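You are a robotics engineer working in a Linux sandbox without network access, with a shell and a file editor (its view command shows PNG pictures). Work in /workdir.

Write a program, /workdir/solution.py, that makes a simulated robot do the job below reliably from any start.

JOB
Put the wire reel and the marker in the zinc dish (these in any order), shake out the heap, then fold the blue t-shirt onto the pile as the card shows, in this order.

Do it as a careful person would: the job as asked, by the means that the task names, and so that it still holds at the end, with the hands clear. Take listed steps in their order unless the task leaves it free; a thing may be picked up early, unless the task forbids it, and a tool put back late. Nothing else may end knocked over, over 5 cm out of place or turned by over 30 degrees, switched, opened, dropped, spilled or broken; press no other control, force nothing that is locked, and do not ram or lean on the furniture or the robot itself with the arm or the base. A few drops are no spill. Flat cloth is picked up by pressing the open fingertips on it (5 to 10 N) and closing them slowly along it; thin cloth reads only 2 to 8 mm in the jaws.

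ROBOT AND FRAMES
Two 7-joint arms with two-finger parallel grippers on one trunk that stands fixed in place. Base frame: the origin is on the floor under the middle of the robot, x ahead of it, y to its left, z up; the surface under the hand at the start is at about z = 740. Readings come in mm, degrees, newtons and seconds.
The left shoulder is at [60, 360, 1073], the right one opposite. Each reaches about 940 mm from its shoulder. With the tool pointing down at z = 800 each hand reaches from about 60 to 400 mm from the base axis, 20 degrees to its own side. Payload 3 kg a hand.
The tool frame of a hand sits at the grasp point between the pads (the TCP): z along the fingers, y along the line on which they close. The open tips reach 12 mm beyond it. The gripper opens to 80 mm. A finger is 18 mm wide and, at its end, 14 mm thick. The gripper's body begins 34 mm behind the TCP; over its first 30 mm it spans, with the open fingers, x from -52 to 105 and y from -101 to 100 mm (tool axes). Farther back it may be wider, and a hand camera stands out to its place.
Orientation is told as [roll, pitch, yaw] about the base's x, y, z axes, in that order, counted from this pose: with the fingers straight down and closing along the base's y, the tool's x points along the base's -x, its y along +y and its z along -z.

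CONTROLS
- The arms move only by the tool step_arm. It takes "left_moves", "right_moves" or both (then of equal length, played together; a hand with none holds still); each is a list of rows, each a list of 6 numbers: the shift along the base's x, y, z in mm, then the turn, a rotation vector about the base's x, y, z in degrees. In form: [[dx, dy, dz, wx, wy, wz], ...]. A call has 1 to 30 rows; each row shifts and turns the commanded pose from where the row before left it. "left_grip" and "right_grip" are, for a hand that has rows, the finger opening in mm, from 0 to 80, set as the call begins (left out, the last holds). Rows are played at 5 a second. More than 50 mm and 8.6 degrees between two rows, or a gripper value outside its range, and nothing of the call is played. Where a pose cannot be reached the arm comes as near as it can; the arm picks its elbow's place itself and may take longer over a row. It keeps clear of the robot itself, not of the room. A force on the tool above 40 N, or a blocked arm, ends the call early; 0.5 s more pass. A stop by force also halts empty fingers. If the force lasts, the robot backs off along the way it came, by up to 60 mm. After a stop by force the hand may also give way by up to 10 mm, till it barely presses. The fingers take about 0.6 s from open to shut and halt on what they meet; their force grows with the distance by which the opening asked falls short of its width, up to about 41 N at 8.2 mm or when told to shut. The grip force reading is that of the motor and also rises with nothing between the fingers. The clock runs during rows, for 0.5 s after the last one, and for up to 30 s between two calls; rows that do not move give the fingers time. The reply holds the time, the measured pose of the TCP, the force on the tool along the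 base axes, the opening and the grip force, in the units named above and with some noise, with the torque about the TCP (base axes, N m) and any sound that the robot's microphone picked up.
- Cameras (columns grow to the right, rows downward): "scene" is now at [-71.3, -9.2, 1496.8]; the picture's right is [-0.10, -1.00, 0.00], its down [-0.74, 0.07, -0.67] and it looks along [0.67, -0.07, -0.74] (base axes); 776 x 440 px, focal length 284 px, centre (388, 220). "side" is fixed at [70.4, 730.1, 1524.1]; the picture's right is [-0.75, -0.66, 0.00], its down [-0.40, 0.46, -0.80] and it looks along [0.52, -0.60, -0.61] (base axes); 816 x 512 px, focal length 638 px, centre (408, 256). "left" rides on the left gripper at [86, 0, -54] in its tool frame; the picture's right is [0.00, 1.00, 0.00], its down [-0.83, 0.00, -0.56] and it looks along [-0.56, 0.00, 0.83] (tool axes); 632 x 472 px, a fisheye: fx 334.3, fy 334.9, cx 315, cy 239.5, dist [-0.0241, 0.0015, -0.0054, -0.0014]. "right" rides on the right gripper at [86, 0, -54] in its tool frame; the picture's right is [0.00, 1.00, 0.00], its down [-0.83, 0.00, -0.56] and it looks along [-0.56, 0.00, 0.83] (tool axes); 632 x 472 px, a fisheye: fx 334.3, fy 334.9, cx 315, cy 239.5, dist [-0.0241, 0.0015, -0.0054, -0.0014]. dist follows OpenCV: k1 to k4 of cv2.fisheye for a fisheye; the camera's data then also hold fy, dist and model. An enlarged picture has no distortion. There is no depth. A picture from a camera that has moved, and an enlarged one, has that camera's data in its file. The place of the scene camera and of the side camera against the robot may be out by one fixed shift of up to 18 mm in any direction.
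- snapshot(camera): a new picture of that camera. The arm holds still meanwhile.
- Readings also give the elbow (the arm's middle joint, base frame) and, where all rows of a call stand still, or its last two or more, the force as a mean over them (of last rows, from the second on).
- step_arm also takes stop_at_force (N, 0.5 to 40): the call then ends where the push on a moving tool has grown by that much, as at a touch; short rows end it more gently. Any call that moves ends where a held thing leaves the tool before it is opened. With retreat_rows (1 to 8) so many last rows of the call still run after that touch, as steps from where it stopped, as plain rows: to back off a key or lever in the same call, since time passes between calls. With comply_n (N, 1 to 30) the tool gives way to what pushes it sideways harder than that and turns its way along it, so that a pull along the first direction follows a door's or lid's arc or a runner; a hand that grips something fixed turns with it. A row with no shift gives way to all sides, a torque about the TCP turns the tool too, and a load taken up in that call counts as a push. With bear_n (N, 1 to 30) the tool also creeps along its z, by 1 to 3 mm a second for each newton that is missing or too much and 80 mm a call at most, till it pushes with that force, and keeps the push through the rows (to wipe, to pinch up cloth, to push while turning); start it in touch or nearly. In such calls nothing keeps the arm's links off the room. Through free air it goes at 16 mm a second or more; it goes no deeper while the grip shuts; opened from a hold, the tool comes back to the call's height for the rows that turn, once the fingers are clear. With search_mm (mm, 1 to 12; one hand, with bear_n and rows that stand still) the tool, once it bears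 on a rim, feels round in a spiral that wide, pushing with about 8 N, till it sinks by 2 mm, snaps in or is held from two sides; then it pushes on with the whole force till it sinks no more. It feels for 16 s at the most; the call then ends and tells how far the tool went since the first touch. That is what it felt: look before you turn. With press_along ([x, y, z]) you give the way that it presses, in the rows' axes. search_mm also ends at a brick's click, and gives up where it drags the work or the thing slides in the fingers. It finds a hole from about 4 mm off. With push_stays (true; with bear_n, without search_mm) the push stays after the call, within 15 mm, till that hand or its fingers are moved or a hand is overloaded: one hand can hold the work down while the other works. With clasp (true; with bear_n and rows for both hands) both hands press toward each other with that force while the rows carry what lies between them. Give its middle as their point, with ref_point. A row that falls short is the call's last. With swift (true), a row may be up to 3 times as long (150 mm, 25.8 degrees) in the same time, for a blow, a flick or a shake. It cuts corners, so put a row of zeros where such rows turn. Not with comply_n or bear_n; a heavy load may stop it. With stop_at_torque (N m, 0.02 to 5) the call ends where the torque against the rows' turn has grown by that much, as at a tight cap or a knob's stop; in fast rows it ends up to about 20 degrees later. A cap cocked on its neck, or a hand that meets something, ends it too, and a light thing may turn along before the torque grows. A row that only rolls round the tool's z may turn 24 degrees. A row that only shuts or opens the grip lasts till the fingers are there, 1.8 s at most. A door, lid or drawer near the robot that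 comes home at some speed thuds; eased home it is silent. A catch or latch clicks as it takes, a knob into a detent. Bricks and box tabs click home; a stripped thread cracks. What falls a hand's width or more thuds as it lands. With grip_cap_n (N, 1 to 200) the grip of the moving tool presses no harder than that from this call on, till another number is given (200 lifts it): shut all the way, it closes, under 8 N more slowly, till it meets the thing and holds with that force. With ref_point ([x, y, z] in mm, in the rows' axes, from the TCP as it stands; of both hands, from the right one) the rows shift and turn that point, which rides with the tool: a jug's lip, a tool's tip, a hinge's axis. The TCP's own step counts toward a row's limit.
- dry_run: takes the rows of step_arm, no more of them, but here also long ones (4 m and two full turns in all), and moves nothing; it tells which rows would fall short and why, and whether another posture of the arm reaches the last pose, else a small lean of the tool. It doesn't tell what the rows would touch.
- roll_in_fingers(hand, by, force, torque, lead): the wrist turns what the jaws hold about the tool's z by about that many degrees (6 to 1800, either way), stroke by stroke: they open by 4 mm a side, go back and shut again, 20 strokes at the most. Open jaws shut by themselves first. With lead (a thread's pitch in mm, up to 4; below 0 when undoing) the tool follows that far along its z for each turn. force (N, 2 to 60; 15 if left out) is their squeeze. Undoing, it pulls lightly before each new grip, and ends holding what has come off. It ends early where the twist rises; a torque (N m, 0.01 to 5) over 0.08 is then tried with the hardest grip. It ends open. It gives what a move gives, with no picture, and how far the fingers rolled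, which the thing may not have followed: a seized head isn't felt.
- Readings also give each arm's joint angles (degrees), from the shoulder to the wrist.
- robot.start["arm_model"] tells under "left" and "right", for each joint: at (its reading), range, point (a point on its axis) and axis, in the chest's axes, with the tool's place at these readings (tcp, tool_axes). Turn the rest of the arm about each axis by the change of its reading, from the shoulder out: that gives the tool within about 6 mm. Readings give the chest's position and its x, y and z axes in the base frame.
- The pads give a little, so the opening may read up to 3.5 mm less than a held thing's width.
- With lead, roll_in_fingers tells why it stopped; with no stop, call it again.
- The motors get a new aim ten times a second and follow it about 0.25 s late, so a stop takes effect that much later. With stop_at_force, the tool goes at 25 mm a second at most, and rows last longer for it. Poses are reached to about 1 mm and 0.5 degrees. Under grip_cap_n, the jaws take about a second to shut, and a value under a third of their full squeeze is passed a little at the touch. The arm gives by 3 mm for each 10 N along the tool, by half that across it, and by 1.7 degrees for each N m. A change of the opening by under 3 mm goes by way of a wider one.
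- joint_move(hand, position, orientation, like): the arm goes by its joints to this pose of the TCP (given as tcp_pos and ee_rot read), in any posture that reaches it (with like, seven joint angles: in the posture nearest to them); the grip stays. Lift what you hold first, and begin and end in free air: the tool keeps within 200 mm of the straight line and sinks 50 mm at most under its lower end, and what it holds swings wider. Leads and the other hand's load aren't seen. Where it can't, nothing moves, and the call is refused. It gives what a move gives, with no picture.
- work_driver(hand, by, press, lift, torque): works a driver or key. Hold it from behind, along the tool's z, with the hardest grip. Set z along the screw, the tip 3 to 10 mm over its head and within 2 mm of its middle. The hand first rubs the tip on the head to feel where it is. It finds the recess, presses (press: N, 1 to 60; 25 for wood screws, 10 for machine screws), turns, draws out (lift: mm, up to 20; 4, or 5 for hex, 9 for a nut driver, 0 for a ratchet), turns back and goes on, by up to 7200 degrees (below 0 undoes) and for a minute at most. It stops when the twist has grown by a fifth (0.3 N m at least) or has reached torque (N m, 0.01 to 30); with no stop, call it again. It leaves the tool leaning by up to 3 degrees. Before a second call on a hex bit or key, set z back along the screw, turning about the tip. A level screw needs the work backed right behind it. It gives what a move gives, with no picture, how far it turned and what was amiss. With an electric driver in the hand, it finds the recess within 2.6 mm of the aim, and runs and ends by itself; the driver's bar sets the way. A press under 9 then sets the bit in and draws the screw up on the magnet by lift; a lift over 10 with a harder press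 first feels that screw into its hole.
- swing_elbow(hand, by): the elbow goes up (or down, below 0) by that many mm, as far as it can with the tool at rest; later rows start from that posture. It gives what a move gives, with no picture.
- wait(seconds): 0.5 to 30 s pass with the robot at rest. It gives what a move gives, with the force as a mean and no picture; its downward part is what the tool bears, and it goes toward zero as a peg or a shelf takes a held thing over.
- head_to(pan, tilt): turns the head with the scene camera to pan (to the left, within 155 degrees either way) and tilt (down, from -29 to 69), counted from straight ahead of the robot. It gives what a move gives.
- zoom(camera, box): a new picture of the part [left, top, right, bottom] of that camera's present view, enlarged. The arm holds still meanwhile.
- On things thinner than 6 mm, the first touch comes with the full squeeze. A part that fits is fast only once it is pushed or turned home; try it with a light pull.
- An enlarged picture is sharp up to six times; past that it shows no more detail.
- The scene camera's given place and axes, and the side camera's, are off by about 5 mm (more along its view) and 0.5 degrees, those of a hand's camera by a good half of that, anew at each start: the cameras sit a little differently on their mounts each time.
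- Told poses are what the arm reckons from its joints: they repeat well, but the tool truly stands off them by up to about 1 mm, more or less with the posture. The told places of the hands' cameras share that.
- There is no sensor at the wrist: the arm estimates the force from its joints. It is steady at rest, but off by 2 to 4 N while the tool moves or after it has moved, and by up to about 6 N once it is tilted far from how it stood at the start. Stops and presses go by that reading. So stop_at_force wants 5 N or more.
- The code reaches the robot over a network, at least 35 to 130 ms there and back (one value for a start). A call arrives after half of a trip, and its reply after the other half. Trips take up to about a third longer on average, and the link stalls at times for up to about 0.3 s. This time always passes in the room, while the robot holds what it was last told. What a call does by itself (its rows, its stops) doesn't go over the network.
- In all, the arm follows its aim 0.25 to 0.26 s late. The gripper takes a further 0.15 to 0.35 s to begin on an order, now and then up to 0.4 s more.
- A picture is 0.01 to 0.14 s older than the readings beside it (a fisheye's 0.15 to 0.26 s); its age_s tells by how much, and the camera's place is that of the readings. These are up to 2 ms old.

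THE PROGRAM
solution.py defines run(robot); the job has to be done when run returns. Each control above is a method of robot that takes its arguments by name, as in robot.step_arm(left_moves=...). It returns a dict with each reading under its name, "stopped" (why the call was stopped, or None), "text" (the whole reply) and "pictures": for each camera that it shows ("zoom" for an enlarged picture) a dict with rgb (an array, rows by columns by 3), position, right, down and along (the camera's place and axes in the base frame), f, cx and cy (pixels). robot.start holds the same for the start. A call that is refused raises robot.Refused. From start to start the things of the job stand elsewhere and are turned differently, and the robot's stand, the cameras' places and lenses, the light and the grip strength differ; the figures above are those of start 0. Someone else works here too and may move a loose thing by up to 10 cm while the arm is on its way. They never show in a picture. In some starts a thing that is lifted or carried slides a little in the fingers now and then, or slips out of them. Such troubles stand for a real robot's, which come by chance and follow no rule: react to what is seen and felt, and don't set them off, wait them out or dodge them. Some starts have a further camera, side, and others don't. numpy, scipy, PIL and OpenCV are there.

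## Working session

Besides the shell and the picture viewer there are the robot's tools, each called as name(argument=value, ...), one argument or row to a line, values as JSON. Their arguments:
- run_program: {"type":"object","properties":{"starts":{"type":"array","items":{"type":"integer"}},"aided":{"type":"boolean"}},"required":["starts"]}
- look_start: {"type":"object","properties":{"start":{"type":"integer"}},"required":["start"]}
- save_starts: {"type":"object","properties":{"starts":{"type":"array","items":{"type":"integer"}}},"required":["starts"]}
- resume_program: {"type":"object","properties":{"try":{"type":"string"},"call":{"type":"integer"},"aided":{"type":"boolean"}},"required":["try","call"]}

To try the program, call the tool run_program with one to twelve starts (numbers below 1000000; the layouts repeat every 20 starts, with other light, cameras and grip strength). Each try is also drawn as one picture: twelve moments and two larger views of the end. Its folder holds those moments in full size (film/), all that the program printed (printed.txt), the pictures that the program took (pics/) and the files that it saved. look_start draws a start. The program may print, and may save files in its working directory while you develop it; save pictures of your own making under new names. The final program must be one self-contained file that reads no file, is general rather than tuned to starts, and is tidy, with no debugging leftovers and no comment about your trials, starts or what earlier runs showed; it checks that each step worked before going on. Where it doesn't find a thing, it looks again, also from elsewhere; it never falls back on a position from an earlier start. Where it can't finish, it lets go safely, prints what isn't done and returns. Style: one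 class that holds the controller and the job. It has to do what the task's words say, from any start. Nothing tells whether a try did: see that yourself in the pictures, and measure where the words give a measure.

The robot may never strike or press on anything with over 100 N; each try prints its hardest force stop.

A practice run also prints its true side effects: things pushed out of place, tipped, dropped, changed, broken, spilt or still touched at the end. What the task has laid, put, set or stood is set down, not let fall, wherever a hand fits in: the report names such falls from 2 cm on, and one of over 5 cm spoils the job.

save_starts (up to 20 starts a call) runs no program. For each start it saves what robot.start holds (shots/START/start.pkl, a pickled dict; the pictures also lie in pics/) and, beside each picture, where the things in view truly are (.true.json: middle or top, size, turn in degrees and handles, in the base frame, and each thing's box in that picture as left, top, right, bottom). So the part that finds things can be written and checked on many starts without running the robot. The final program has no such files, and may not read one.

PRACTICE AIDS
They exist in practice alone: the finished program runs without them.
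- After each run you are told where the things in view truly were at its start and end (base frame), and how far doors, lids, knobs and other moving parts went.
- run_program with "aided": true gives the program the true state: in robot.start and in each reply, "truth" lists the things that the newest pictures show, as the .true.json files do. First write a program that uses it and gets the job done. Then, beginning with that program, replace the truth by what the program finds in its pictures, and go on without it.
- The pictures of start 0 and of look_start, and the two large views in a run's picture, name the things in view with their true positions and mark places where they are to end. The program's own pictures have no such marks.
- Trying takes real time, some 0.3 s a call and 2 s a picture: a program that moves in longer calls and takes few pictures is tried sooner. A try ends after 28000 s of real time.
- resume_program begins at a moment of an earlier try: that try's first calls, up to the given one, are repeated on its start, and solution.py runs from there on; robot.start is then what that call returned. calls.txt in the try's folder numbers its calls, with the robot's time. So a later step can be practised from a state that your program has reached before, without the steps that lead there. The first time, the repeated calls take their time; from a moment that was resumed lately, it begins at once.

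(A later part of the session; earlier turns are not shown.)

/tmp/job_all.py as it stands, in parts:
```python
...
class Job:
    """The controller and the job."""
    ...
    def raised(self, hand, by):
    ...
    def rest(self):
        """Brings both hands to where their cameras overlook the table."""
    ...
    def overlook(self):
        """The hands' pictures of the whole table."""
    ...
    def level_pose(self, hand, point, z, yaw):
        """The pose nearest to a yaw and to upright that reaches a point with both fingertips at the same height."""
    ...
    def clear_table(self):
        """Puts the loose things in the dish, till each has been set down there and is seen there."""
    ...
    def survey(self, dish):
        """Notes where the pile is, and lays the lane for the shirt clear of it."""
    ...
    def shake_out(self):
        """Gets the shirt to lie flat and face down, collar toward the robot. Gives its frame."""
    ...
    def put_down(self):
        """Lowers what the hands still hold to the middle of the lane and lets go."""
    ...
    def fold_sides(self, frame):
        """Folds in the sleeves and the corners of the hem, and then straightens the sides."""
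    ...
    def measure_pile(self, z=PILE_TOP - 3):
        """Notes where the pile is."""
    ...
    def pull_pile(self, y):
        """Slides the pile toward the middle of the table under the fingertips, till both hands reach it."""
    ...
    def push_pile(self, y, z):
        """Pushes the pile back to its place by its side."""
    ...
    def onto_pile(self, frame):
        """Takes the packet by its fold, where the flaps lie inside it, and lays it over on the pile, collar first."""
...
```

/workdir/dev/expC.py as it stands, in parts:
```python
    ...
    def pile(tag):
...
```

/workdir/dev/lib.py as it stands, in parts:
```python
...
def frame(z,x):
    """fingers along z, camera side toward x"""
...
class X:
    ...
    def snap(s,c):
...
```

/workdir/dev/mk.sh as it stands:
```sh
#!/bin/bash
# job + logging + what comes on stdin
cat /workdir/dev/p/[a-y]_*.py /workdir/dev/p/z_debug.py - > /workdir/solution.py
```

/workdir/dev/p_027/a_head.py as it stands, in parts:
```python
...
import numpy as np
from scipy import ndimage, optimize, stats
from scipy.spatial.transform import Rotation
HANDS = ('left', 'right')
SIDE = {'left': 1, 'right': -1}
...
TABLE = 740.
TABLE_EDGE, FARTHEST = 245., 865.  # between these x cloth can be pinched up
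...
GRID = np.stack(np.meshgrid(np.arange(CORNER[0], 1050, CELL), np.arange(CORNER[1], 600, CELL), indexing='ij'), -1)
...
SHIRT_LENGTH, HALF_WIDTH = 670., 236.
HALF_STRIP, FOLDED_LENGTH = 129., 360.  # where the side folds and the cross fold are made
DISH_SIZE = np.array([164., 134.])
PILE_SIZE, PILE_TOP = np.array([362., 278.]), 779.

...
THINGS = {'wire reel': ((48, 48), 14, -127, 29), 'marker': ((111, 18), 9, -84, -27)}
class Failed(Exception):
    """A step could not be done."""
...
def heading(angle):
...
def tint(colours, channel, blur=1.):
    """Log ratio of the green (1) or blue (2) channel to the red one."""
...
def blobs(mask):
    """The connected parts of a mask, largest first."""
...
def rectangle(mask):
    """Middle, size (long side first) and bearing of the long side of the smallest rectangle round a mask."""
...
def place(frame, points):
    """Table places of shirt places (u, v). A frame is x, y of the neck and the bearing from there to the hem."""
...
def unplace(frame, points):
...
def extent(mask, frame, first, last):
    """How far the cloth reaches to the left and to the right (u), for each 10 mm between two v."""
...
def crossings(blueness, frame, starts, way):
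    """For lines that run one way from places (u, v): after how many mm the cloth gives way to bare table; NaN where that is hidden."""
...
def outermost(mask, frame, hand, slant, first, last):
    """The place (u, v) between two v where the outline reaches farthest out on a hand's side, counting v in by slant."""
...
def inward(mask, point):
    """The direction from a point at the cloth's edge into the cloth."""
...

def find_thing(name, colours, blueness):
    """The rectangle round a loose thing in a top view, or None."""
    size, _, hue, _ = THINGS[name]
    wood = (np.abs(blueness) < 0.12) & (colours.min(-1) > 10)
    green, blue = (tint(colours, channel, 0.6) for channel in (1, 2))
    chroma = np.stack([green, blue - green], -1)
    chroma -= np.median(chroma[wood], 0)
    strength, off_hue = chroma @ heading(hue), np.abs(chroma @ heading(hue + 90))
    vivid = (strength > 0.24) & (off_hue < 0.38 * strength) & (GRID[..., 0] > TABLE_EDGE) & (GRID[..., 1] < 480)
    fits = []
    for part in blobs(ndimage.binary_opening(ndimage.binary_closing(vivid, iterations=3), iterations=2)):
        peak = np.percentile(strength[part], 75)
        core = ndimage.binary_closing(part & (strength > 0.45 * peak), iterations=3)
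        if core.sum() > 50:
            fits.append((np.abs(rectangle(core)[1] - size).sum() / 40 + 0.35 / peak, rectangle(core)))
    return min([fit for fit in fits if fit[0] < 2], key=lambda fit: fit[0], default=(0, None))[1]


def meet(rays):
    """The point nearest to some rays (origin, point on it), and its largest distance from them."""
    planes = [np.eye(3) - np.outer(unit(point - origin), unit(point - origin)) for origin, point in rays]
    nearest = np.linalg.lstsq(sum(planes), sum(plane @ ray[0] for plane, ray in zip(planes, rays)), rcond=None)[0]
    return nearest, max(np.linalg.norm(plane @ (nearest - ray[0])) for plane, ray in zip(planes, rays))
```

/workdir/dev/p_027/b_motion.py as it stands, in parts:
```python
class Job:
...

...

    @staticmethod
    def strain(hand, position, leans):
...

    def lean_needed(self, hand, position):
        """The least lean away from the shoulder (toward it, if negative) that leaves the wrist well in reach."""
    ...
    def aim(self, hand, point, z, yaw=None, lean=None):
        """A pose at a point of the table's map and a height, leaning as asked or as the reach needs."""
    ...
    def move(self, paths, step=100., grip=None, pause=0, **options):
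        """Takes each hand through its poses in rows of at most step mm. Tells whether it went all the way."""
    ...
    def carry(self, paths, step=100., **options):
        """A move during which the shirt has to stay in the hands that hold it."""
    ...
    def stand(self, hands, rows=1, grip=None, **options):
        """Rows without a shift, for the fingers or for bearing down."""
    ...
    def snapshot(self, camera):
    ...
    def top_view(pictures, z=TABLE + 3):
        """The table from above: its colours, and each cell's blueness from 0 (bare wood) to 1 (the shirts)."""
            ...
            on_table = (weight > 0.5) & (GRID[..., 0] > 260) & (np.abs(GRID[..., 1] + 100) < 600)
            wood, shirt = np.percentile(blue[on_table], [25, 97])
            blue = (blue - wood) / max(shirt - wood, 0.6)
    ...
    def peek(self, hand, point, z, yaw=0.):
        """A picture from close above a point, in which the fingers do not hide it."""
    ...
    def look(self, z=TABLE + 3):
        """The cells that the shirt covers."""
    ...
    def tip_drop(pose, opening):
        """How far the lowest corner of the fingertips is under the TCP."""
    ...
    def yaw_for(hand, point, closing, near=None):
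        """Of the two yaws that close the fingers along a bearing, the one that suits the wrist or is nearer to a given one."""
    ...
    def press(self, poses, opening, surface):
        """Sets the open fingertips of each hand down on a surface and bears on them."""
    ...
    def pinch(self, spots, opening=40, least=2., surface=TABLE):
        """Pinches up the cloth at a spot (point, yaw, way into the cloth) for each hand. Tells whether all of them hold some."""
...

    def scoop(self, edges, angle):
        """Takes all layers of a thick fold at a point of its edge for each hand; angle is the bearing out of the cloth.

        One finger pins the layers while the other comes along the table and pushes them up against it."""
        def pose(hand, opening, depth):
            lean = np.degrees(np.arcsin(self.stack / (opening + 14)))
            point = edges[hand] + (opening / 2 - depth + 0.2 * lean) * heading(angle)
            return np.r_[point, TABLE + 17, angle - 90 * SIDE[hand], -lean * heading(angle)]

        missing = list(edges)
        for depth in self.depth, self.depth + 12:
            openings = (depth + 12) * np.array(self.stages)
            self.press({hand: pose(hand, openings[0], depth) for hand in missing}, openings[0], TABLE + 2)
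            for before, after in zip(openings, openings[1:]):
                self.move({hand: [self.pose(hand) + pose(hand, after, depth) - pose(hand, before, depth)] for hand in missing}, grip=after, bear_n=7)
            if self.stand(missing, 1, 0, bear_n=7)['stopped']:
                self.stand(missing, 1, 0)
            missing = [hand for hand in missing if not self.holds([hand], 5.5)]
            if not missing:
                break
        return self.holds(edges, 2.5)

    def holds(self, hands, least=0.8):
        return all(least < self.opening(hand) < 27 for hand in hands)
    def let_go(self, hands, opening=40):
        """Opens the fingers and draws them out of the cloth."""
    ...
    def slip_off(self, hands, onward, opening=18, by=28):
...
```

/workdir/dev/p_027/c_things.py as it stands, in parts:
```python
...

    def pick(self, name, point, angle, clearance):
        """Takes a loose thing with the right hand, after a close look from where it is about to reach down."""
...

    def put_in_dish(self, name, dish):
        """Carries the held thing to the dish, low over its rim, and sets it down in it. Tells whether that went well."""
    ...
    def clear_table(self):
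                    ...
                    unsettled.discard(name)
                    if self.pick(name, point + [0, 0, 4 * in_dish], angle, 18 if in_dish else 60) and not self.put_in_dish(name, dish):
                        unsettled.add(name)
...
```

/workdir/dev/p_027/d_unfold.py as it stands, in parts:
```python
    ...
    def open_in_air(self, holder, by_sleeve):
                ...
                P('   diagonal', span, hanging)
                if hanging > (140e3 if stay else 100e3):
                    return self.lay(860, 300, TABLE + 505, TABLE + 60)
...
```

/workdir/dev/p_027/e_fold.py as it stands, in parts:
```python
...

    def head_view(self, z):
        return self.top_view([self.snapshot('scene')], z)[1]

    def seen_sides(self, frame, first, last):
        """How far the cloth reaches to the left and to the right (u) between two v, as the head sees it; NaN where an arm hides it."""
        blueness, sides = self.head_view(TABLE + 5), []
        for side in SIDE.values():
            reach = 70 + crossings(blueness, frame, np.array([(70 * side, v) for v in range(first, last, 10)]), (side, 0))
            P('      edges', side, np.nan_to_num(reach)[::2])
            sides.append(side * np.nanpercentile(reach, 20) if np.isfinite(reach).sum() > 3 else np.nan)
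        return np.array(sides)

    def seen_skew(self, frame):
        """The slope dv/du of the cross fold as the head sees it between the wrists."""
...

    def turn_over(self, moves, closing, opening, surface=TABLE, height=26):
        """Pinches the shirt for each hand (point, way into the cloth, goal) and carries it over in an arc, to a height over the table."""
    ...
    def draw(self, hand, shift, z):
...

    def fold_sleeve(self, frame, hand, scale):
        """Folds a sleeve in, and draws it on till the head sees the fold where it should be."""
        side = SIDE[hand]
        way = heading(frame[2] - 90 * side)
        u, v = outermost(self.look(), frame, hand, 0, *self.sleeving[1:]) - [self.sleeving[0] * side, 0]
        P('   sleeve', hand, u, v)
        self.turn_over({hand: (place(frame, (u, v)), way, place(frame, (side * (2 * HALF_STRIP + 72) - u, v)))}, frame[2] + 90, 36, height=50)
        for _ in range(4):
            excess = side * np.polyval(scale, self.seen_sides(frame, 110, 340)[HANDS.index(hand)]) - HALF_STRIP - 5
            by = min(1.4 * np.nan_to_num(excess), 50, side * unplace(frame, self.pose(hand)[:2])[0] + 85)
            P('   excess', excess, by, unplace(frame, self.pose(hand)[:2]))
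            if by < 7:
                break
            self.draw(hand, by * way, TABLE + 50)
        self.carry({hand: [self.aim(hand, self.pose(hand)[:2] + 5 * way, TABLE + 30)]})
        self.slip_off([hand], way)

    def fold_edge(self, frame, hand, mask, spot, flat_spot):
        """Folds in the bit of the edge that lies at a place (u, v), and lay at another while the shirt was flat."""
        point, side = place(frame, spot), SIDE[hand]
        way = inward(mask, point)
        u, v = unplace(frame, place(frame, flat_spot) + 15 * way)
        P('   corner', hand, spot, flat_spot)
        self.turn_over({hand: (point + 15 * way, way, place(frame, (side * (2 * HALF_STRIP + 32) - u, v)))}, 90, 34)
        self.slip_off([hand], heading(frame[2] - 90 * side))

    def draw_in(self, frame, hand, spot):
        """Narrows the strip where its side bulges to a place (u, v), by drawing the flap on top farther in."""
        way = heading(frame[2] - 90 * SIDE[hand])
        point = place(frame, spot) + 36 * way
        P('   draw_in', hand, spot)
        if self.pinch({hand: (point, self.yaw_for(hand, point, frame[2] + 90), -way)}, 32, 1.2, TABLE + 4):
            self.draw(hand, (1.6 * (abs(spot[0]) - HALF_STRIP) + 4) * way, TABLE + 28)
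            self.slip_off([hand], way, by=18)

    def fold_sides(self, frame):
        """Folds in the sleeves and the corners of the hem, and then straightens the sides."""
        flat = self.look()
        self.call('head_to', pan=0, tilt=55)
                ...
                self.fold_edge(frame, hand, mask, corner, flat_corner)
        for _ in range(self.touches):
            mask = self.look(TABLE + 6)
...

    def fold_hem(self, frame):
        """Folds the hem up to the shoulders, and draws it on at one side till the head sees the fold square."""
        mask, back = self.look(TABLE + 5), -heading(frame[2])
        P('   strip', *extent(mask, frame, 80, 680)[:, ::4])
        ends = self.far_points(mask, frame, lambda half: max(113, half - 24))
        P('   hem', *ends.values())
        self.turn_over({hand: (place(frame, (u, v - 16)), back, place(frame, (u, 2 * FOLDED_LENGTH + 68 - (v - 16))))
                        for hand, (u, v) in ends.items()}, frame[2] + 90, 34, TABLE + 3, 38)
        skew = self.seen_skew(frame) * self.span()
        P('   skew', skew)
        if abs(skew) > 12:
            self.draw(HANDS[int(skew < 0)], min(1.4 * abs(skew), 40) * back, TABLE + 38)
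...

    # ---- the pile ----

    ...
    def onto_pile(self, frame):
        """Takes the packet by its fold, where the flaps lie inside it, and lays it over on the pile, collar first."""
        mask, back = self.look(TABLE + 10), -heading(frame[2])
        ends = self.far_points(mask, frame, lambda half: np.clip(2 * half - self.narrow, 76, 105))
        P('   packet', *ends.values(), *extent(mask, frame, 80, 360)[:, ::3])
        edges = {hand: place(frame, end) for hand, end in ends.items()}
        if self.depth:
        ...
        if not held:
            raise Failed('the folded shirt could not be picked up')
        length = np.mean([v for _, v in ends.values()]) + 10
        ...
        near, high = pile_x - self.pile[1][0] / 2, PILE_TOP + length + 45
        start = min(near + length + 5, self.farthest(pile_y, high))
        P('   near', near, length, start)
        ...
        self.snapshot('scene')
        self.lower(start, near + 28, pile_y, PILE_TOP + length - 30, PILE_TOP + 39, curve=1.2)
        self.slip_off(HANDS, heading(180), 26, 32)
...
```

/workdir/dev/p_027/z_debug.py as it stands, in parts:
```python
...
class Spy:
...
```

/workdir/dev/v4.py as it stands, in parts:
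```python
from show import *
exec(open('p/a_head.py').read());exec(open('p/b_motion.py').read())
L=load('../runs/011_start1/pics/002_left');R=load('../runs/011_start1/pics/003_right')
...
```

View /workdir/dev/out/a.png

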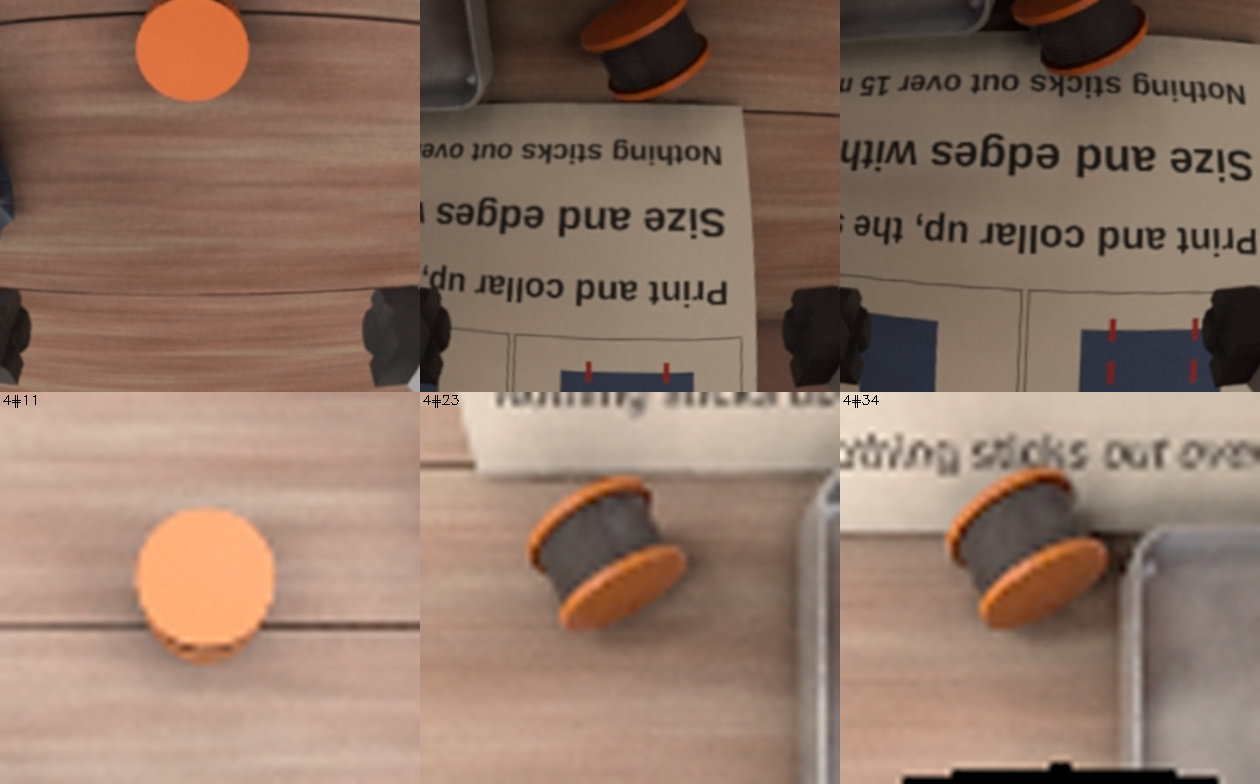

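```bash
cd /workdir/dev; cat > /tmp/patch.py <<'E'
import re
def sub(f,a,b):
    s=open('p/'+f).read();assert s.count(a)==1,(f,a,s.count(a));open('p/'+f,'w').write(s.replace(a,b))
def cut(f,a,b,new):
    s=open('p/'+f).read();i=s.index(a);j=s.index(b,i) if b else len(s);open('p/'+f,'w').write(s[:i]+new+s[j:])
sub('a_head.py','from scipy import ndimage, optimize, stats','from scipy import ndimage, optimize')
sub('a_head.py',"HALF_STRIP, FOLDED_LENGTH = 129., 360.  # where the side folds and the cross fold are made",
"""HALF_STRIP, FOLDED_LENGTH = 122., 340.  # where the side folds and the cross fold are made
# Along the shirt (v): the half width that the strip should have, and the most that it may have.
STRIP_GOAL = [140, 240, 580], [132, 122, 110]
STRIP_LIMIT = [140, 240, 280, 320, 500, 580], [142, 131, 132, 150, 150, 126]""")
sub('a_head.py','np.array([362., 278.]), 779.','np.array([355., 278.]), 779.')
cut('a_head.py','def find_thing','def meet','''def find_thing(name, colours, blueness):
    """Middle of a loose thing in a top view, and size and bearing of its largest coloured face; or None."""
    size, _, hue, _ = THINGS[name]
    wood = (np.abs(blueness) < 0.12) & (colours.min(-1) > 10)
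    if not wood.any():
        return None
    green, blue = (tint(colours, channel, 0.6) for channel in (1, 2))
    chroma = np.stack([green, blue - green], -1)
    chroma -= np.median(chroma[wood], 0)
    strength, off_hue = chroma @ heading(hue), np.abs(chroma @ heading(hue + 90))
    vivid = (strength > 0.24) & (off_hue < 0.38 * strength) & (GRID[..., 0] > TABLE_EDGE) & (GRID[..., 1] < 480)
    fits = []
    for part in blobs(ndimage.binary_opening(ndimage.binary_closing(vivid, iterations=3), iterations=2)):
        peak = np.percentile(strength[part], 75)
        strong = (part | vivid) & (strength > 0.45 * peak)
        face = ndimage.binary_closing(part & strong, iterations=3)
        if face.sum() > 50:
            middle, seen, angle = rectangle(face)
            whole = GRID[face | ndimage.binary_opening(strong) & (np.linalg.norm(GRID - middle, axis=-1) < 0.9 * size[1])]
            middle = np.array(cv2.minAreaRect(whole.astype(np.float32))[0])
            fits.append((np.abs(seen - size).sum() / 40 + 0.35 / peak, (middle, seen, angle)))
    return min([fit for fit in fits if fit[0] < 2], key=lambda fit: fit[0], default=(0, None))[1]


''')
sub('b_motion.py','wood, shirt = np.percentile(blue[on_table], [25, 97])','wood, shirt = np.percentile(blue[on_table] if on_table.any() else blue, [25, 97])')
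cut('b_motion.py','    def scoop','    def holds','''    def scoop(self, edges, angle):
        """Takes all layers of a thick fold at a point of its edge for each hand; angle is the bearing out of the cloth.

        One finger pins the layers while the other comes along the table and pushes them up against it."""
        def pose(hand, depth, opening):
            lean = np.degrees(np.arcsin(8 / (opening + 14)))
            point = edges[hand] + (opening / 2 - depth + 0.2 * lean) * heading(angle)
            return np.r_[point, TABLE + 17, angle - 90 * SIDE[hand], -lean * heading(angle) - [0, SIDE[hand] * apart]]

        missing, apart = list(edges), max(0, 215 - np.linalg.norm(edges['left'] - edges['right'])) / 6
        for depth in 42, 54:
            self.press({hand: pose(hand, depth, depth + 12) for hand in missing}, depth + 12, TABLE + 2)
            if self.stand(missing, 1, 0, bear_n=7)['stopped']:
                self.stand(missing, 1, 0)
            missing = [hand for hand in missing if not self.holds([hand], 5.5)]
            if not missing:
                break
        return self.holds(edges, 2.5)

''')
cut('c_things.py','    def pick','    def put_in_dish','''    def pick(self, name, point, angle, dish):
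        """Takes a loose thing with the right hand, after a close look from where it is about to reach down."""
        size, half_height = THINGS[name][:2]
        yaw = self.yaw_for('right', point, angle + 90) if size[0] > size[1] else 0.
        for _ in range(4):
            if self.lean_needed('right', point) > 45:
                raise Failed(f'the {name} is out of reach')
            self.move({'right': [self.aim('right', point, 1000, yaw)]}, 140, 80)
            found = find_thing(name, *self.top_view([self.peek('right', point, point[2] + 150, yaw)], point[2] + 5))
            if found is None:
                return False
            shift, point = np.linalg.norm(found[0] - point[:2]), np.r_[found[0], point[2]]
            if shift < 25:
                break
        # A thing on its side is taken across its narrow way; a round one near the dish, along the nearest wall.
        on_side, beyond = found[1][0] > 1.4 * found[1][1], np.abs(unplace(np.r_[dish[0], dish[1]], point[:2]))[::-1] - DISH_SIZE / 2
        closing = found[2] + 90 if on_side else dish[1] + 90 * (beyond[0] > beyond[1]) if beyond.max() < 70 else 90
        width, height = (2 * half_height, size[1]) if on_side else (size[1], 2 * half_height)
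        opening = min(80, width + (22 if beyond.max() < 70 else 60))
        goal = self.aim('right', point, point[2], self.yaw_for('right', point, closing))
        goal[2] += self.tip_drop(goal, opening) + max(3, height - 37) - half_height
        self.move({'right': [goal + [0, 0, 70, 0, 0, 0], goal + [0, 0, 32, 0, 0, 0]]}, 60, opening)
        self.move({'right': [goal]}, 8, stop_at_force=10)
        if self.pose('right')[2] < goal[2] + 8:
            self.stand(['right'], 1, 0)
        if max(8, width - 22) < self.opening('right') < size[1] + 12:
            return True
        self.let_go(['right'], opening)
        return False

''')
sub('c_things.py',"angle, 18 if in_dish else 60)","angle, dish)")
sub('d_unfold.py',"(140e3 if stay else 100e3)","(140e3 if stay else 100e3 if tries < 2 else 70e3)")
cut('e_fold.py','    def head_view','    def turn_over','''    def seen_sides(self, frame, first, last):
        """How far the cloth reaches to the left and to the right (u) between two v, as the head sees it; NaN where an arm hides it."""
        blueness, sides = self.top_view([self.snapshot('scene')], TABLE + 5)[1], []
        for side in SIDE.values():
            reach = 70 + crossings(blueness, frame, np.array([(70 * side, v) for v in range(first, last, 10)]), (side, 0))
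            P('      edges', side, np.nan_to_num(reach)[::2])
            sides.append(side * np.nanpercentile(reach, 20) if np.isfinite(reach).sum() > 1 else np.nan)
        return np.array(sides)

''')
cut('e_fold.py','    def fold_sleeve','    def fold_sides','''    def fold_sleeve(self, frame, hand, scale):
        """Folds a sleeve in, and draws it on till the head sees the fold where it should be."""
        side = SIDE[hand]
        way = heading(frame[2] - 90 * side)
        u, v = outermost(self.look(), frame, hand, 0, 226, 255) - [18 * side, 0]
        P('   sleeve', hand, u, v)
        self.turn_over({hand: (place(frame, (u, v)), way, place(frame, (side * (2 * HALF_STRIP + 72) - u, v)))}, frame[2] + 90, 36, height=50)
        farthest = max(-85, 2 * HALF_STRIP + 32 - abs(u) - 3 * max(0, abs(u) - 250))
        for _ in range(4):
            excess = side * np.polyval(scale, self.seen_sides(frame, 90, 340)[HANDS.index(hand)]) - HALF_STRIP - 3
            reached = side * unplace(frame, self.pose(hand)[:2])[0]
            by = min(1.4 * excess if np.isfinite(excess) else reached + abs(u) - 2 * HALF_STRIP - 40, 50, reached - farthest)
            P('   excess', excess, by, unplace(frame, self.pose(hand)[:2]))
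            if by < 7:
                break
            self.draw(hand, by * way, TABLE + 50)
        self.carry({hand: [self.aim(hand, self.pose(hand)[:2] + 5 * way, TABLE + 30)]})
        self.slip_off([hand], way)

    def fold_edge(self, frame, hand, mask, spot, flat_spot):
        """Folds in the bit of the edge that lies at a place (u, v), and lay at another while the shirt was flat."""
        point, side = place(frame, spot), SIDE[hand]
        way = inward(mask, point)
        u, v = unplace(frame, place(frame, flat_spot) + 15 * way)
        P('   corner', hand, spot, flat_spot)
        self.turn_over({hand: (point + 15 * way, way, place(frame, (side * (2 * np.interp(v, *STRIP_GOAL) + 52) - u, v)))}, 90, 34)
        self.slip_off([hand], heading(frame[2] - 90 * side))

    def draw_in(self, frame, hand, spot):
        """Narrows the strip where its side bulges to a place (u, v), by drawing the flap on top farther in."""
        way = heading(frame[2] - 90 * SIDE[hand])
        point = place(frame, spot) + 36 * way
        P('   draw_in', hand, spot)
        if self.pinch({hand: (point, self.yaw_for(hand, point, frame[2] + 90), -way)}, 32, 1.2, TABLE + 4):
            self.draw(hand, (abs(spot[0]) - np.interp(spot[1], *STRIP_GOAL) + 9) * way, TABLE + 28)
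            self.slip_off([hand], way, by=18)

''')
cut('e_fold.py','        for _ in range(self.touches):','    @staticmethod','''        along = np.arange(100, 640, 10.)
        for _ in range(4):
            mask = self.look(TABLE + 6)
            P('   strip', *extent(mask, frame, 80, 680)[:, ::4])
            reach = ndimage.uniform_filter1d(np.abs(extent(mask, frame, 100, 640)), 3, axis=1)
            excess = reach - np.interp(along, *STRIP_LIMIT)
            if excess.max() < 0:
                break
            side, row = np.unravel_index(excess.argmax(), excess.shape)
            hand, spot = HANDS[side], np.array([SIDE[HANDS[side]] * reach[side, row], np.clip(along[row], 120, 610)])
            if reach[side, row] > np.interp(spot[1], *STRIP_GOAL) + 55:
                self.fold_edge(frame, hand, mask, spot, spot)
            else:
                self.draw_in(frame, hand, spot)

''')
cut('e_fold.py','    def fold_hem','    # ---- the pile','''    def fold_hem(self, frame):
        """Folds the hem up to the shoulders."""
        mask, back = self.look(TABLE + 5), -heading(frame[2])
        P('   strip', *extent(mask, frame, 80, 680)[:, ::4])
        ends = self.far_points(mask, frame, lambda half: max(104, half - 24))
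        P('   hem', *ends.values())
        self.turn_over({hand: (place(frame, (u, v - 16)), back, place(frame, (u, 2 * FOLDED_LENGTH + 68 - (v - 16))))
                        for hand, (u, v) in ends.items()}, frame[2] + 90, 34, TABLE + 3, 38)
        self.slip_off(HANDS, back)

''')
sub('e_fold.py','2 * half - self.narrow','2 * half - 193')
cut('e_fold.py',"        edges = {hand: place(frame, end)","            raise Failed('the folded shirt","""        if not self.scoop({hand: place(frame, end) for hand, end in ends.items()}, frame[2]):
""")
sub('e_fold.py',"        mask, back = self.look(TABLE + 10), -heading(frame[2])\n","        mask = self.look(TABLE + 10)\n")
sub('e_fold.py','near + length + 5,','near + length + 25,')
sub('e_fold.py','near + 28,','near + 33,')
E
python3 /tmp/patch.py; grep -n "def fold_hem" -A12 /workdir/dev/p_027/e_fold.py | head -5; grep -h "   hem\|   packet\|   near" /workdir/runs/027_start*/log.txt | cut -c1-200
./t.sh <<'E'
R=Run(27,4)
for k in (11,23,34):
    print(find_thing('wire reel',*R.top(k,759)))
import glob
for st in (0,1,2,3,5,7,8,10,15,17,18):
    R=Run(27,st)
    for k,v in R.snap.items():
        if v[0].startswith('peek<pick'):
            print(st,k,[(n[:4],*[np.round(x).tolist() for x in f]) for n,z in (('wire reel',759),('marker',754)) for f in [find_thing(n,*R.top(k,z))] if f])
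E
```

```text
113:    def fold_hem(self, frame):
114-        """Folds the hem up to the shoulders, and draws it on at one side till the head sees the fold square."""
115-        mask, back = self.look(TABLE + 5), -heading(frame[2])
116-        P('   strip', *extent(mask, frame, 80, 680)[:, ::4])
117-        ends = self.far_points(mask, frame, lambda half: max(113, half - 24))
   hem [106, 668] [-120, 666]
   packet [80, 358] [-90, 351] [124, 128, 132, 134, 132, 132, 132, 134, 134, 130] [-128, -134, -136, -142, -144, -146, -146, -144, -144, -74]
   near 297.01 364.52 666.54
   hem [102, 673] [-124, 672]
   packet [70, 354] [-116, 352] [0, 128, 126, 126, 122, 122, 120, 120, 118, 96] [0, -140, -148, -156, -160, -164, -168, -166, -162, -112]
   near 270.0 362.98 637.98
   hem [110, 663] [-116, 651]
   packet [78, 344] [-102, 336] [124, 120, 122, 126, 128, 128, 128, 128, 130, 0] [-118, -146, -146, -150, -154, -156, -154, -152, -150, 0]
   near 286.96 350.06 642.02
   hem [118, 662] [-108, 664]
   packet [96, 360] [-88, 358] [134, 136, 136, 136, 142, 144, 144, 146, 146, 128] [-136, -134, -136, -134, -138, -138, -140, -138, -142, -136]
   near 281.73 368.78 655.51
   hem [104, 660] [-122, 667]
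   packet [80, 346] [-92, 344] [128, 120, 120, 124, 126, 130, 132, 134, 136, 16] [-72, -134, -142, -144, -148, -148, -148, -146, -146, 0]
   near 289.87 355.02 649.88
   hem [112, 658] [-114, 667]
   packet [64, 352] [-110, 339] [84, 114, 122, 124, 124, 122, 120, 118, 114, 102] [-134, -138, -144, -150, -154, -158, -162, -164, -154, -16]
   near 290.26 355.36 650.62
   hem [108, 681] [-118, 650]
   packet [64, 361] [-88, 363] [110, 120, 124, 122, 124, 110, 114, 114, 112, 110] [-126, -126, -122, -126, -130, -132, -134, -138, -140, -138]
   near 281.21 371.7 657.9
   hem [110, 660] [-116, 664]
   packet [90, 355] [-104, 356] [124, 130, 134, 136, 136, 138, 138, 138, 136, 130] [-132, -132, -138, -142, -146, -148, -150, -152, -154, -132]
   near 282.51 365.68 653.2
   hem [112, 663] [-114, 667]
   packet [96, 363] [-112, 364] [110, 120, 126, 130, 136, 138, 138, 140, 142, 142] [-130, -134, -142, -148, -150, -152, -156, -156, -156, -152]
   near 302.15 373.68 680.83
(array([453.75, -35.  ]), array([51.12607193, 50.17909241]), -42.033164978027344)
(array([ 798.50610352, -564.69506836]), array([44.74778366, 16.79590225]), -54.6703987121582)
(array([ 821.24993896, -602.5       ]), array([46.73858261, 19.72795105]), -56.427162170410156)
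0 11 [('wire', [389.0, 66.0], [52.0, 47.0], -0.0)]
0 25 [('mark', [493.0, -396.0], [107.0, 18.0], 52.0)]
1 11 [('wire', [409.0, 138.0], [49.0, 47.0], 42.0)]
1 23 [('wire', [815.0, -361.0], [50.0, 46.0], -6.0)]
1 37 [('mark', [457.0, -292.0], [105.0, 18.0], 57.0)]
2 11 [('wire', [411.0, 141.0], [51.0, 46.0], -1.0)]
2 25 [('mark', [474.0, -299.0], [105.0, 17.0], 60.0)]
3 11 [('wire', [458.0, 185.0], [53.0, 50.0], 15.0)]
3 22 [('wire', [482.0, 264.0], [52.0, 51.0], -45.0)]
3 36 [('mark', [465.0, -304.0], [110.0, 18.0], 72.0)]
5 11 [('wire', [433.0, 154.0], [51.0, 51.0], 45.0)]
5 25 [('mark', [396.0, -280.0], [110.0, 18.0], 59.0)]
7 11 [('wire', [416.0, 169.0], [51.0, 47.0], -26.0)]
7 25 [('mark', [478.0, -286.0], [108.0, 18.0], 51.0)]
8 11 [('wire', [416.0, 52.0], [50.0, 45.0], -2.0)]
8 25 [('mark', [481.0, -375.0], [104.0, 18.0], 88.0)]
10 11 [('wire', [437.0, 191.0], [51.0, 49.0], 44.0)]
10 25 [('mark', [451.0, -276.0], [107.0, 18.0], 87.0)]
15 11 [('wire', [450.0, 188.0], [48.0, 47.0], 44.0)]
15 25 [('mark', [377.0, -303.0], [106.0, 18.0], 79.0)]
17 11 [('wire', [446.0, 189.0], [52.0, 47.0], 0.0)]
17 25 [('mark', [445.0, -285.0], [108.0, 18.0], -87.0)]
18 11 [('wire', [388.0, 71.0], [52.0, 47.0], 20.0)]
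18 25 [('mark', [469.0, -392.0], [108.0, 17.0], 72.0)]
```

```bash
cd /workdir/dev; cat > expK.py <<'E'

def pat(j):
    (x,y),size=j.pile
    for dx in (-size[0]/2+55,-10,size[0]/2-75):
        j.press({h:j.level_pose(h,np.array([x+dx,y+112*SIDE[h]]),822,-90*SIDE[h]) for h in HANDS},56,822)
        P('PAT',j.pose('left'),j.pose('right'))
        j.move({h:[j.raised(h,70)] for h in HANDS},45)
        j.snapshot('scene')
def views(j):
    j.overlook();j.peek('right',j.pile[0],1200)
    j.move({'left':[j.aim('left',j.pile[0]+[-20,330],z,-90,(0,-40)) for z in (1100,880)]});j.snapshot('left');j.rest()
def run(robot):
    r=Spy(robot);j=Job(r);r.cap=3900
    try:
        j.survey(j.clear_table());y=None
        while 1:
            r.cap=3900;F=j.shake_out();P('FLAT',F);r.cap=6700
            try:
                j.fold_sides(F);j.fold_hem(F)
                j.look(TABLE+10);j.peek('left',np.array([400.,j.lane]),1150);j.rest()
                if y is None: y=j.measure_pile()[1]
                j.pull_pile(np.clip(F[1]-335,-400,-335))
                j.onto_pile(F);break
            except Failed as e: P('FAILED',e);j.put_down()
        views(j);keep=j.pile;j.pile=j.pile[:2];pat(j);j.pile=keep;views(j)
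        j.push_pile(y,795);j.overlook();P('DONE')
    except Failed as e: P('FAILED',e)
    except TimeoutError: P('TIMEOUT')
E
cat expK.py | ./mk.sh; cd sim; cat run1.py | head -40; (OMP_NUM_THREADS=1 FLAT="(520,0,180,1)" timeout 400 python3 run1.py 18 2>&1 | tail -5); grep -v "^#\|^     shirt" /tmp/r18/log.txt | cut -c1-200 | tail -50
```

```text
# runs /workdir/solution.py on the stand-in
import sys,os;sys.path.insert(0,'/workdir/dev/sim');from world import *
st=int(sys.argv[1]);os.makedirs(f'/tmp/r{st}',exist_ok=True);os.chdir(f'/tmp/r{st}');g={'__name__':'x'};exec(compile(open('/workdir/solution.py').read(),'/workdir/solution.py','exec'),g)
r=Robot(st,aided=True,c=18,flat=eval(os.environ.get('FLAT','None')))
if 'KEY' in g: g['KEY'][tuple(r.start['left_tcp_pos'])]=st
shove=g['Job'].shove
def shove2(j,y,**o):
    y0=j.pose('right')[1];fx=r.fixed[1];P_=r.room[0];k=(abs(P_[:,0]-r.pile[0])<195)&(abs(P_[:,1]-r.pile[1])<152)&(P_[:,2]>739)&(P_[:,2]<781)&(np.arange(len(P_))>len(P_)-900)
    d=y-y0 if o else y-21-139-r.pile[1]
    on=(abs(r.c.P[:,1]-r.pile[1])<190)&(r.c.P[:,2]>775);
    if not o: r.c.P[:,1]+=d*(on.mean()>.5);r.c.O[:]=r.c.P
    P_[k,1]+=d;r.pile[1]+=d;r.fixed[1]=box(r.pile,[186,143,21],r.pR);shove(j,y,**{})
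g['Job'].shove=shove2
if 'FLAT' in os.environ:
    ff=g['Job'].flat_frame
    def ff2(j,m):
        r.c.keep=4;r.c.cmax=.3;return ff(j,m)
    g['Job'].flat_frame=ff2
    for o in r.obj.values(): o['p']=r.dish+[0,0,10]
    g['Job'].clear_table=lambda j:(r.dish[:2],90)
g['run'](r);print(st,r.t,r.notes,r.score())
18 721.3631999997444 [] {'far': -101, 'near': 59, 'left': 29, 'right': 14, 'top': 26, 'printup': 1.0, 'neck': [64.0, 34.0], 'indish': [True, True]}
   sag 8.0 700.5 700.68
   diagonal 710.5 195921
   fits 204538 372
   collar [637, 177, 210] 4.1025305
   grab right [570, -109]
   lowest 999.0 [623, -9, 999] 2.63
   sag -16.0 606.6 606.6
   diagonal 616.57 194490
   fits 194275 681
   collar [624, -195, 152] 0.9060859
   fits 287512 0
   flat [174, -4, 2] [468, 472, 476] 1.0 -0.88 -0.99 4.93
FLAT [174, -4, 2]
      edges 1 [243, 244, 243, 243, 241, 241, 241]
      edges -1 [231, 231, 229, 229, 231, 229, 231]
   scale [238, -236] [241, -229]
   sleeve left 268.25 252.87
      edges 1 [163, 159, 157, 151, 139, 131, 132, 133, 135, 0, 0, 0, 0]
      edges -1 [230, 253, 251, 250, 251, 251, 247, 255, 250, 231, 229, 229, 229]
   excess 4.08 5.71 [48, 253]
   sleeve right -238.4 254.49
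      edges 1 [175, 175, 177, 177, 159, 144, 143, 147, 151, 153, 155, 155, 157]
      edges -1 [141, 141, 147, 159, 165, 156, 134, 129, 129, 0, 0, 0, 0]
   excess 10.96 15.34 [-77, 255]
      edges 1 [175, 177, 177, 177, 159, 144, 143, 147, 153, 153, 155, 156, 157]
      edges -1 [135, 135, 138, 145, 155, 152, 132, 123, 123, 0, 0, 0, 0]
   excess 4.9 6.87 [-62, 255]
   corner left [209, 601] [216, 659]
   corner right [-225, 623] [-235, 644]
   strip [164, 174, 174, 140, 138, 140, 138, 136, 136, 134, 132, 124, 126, 124, 122] [-146, -156, -172, -184, -148, -146, -144, -138, -134, -134, -132, -132, -126, -124, -122]
   corner right [-184, 190] [-184, 190]
   strip [164, 172, 174, 138, 134, 134, 134, 134, 134, 130, 126, 124, 122, 124, 120] [-150, -156, -174, -184, -152, -148, -150, -148, -148, -144, -140, -136, -136, -136, -136]
   corner right [-186, 190] [-186, 190]
   strip [164, 174, 174, 136, 134, 132, 130, 132, 134, 130, 126, 124, 122, 124, 120] [-150, -154, -170, -176, -154, -152, -150, -148, -148, -146, -146, -146, -148, -150, -148]
   draw_in right [-176, 190]
   strip [158, 168, 168, 132, 126, 128, 128, 130, 130, 132, 126, 124, 122, 124, 120] [-154, -154, -164, -174, -154, -152, -152, -148, -148, -148, -148, -146, -148, -150, -148]
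   draw_in right [-174, 190]
   strip [156, 168, 168, 130, 126, 128, 128, 130, 130, 130, 126, 124, 122, 122, 120] [-154, -154, -162, -178, -152, -152, -150, -148, -148, -148, -146, -146, -148, -150, -148]
   hem [98, 667] [-125, 663]
   pile [460, -661] [359, 283] 0.66
   pile [460, -661] [360, 283] 0.69
   pile [445, -312] [390, 320] 0.0
   packet [73, 338] [-79, 339] [158, 172, 174, 162, 128, 128, 130, 130, 130, 0] [-130, -130, -132, -132, -134, -134, -136, -136, -138, 0]
   near 250.38 348.73 624.11
PAT [305, -200, 779, -90, 0, 0] [305, -424, 806, 130, -14, 17]
PAT [435, -200, 805, -90, 0, 0] [435, -424, 802, 90, 0, 0]
PAT [565, -200, 792, -90, 0, 0] [565, -424, 794, 90, 0, 0]
   pile [436, -323] [378, 310] 0.0
   pile [435, -654] [377, 308] 0.62
DONE
```

```bash
cd /workdir/dev; cp -r p p_028
```

```text
(no output)
```

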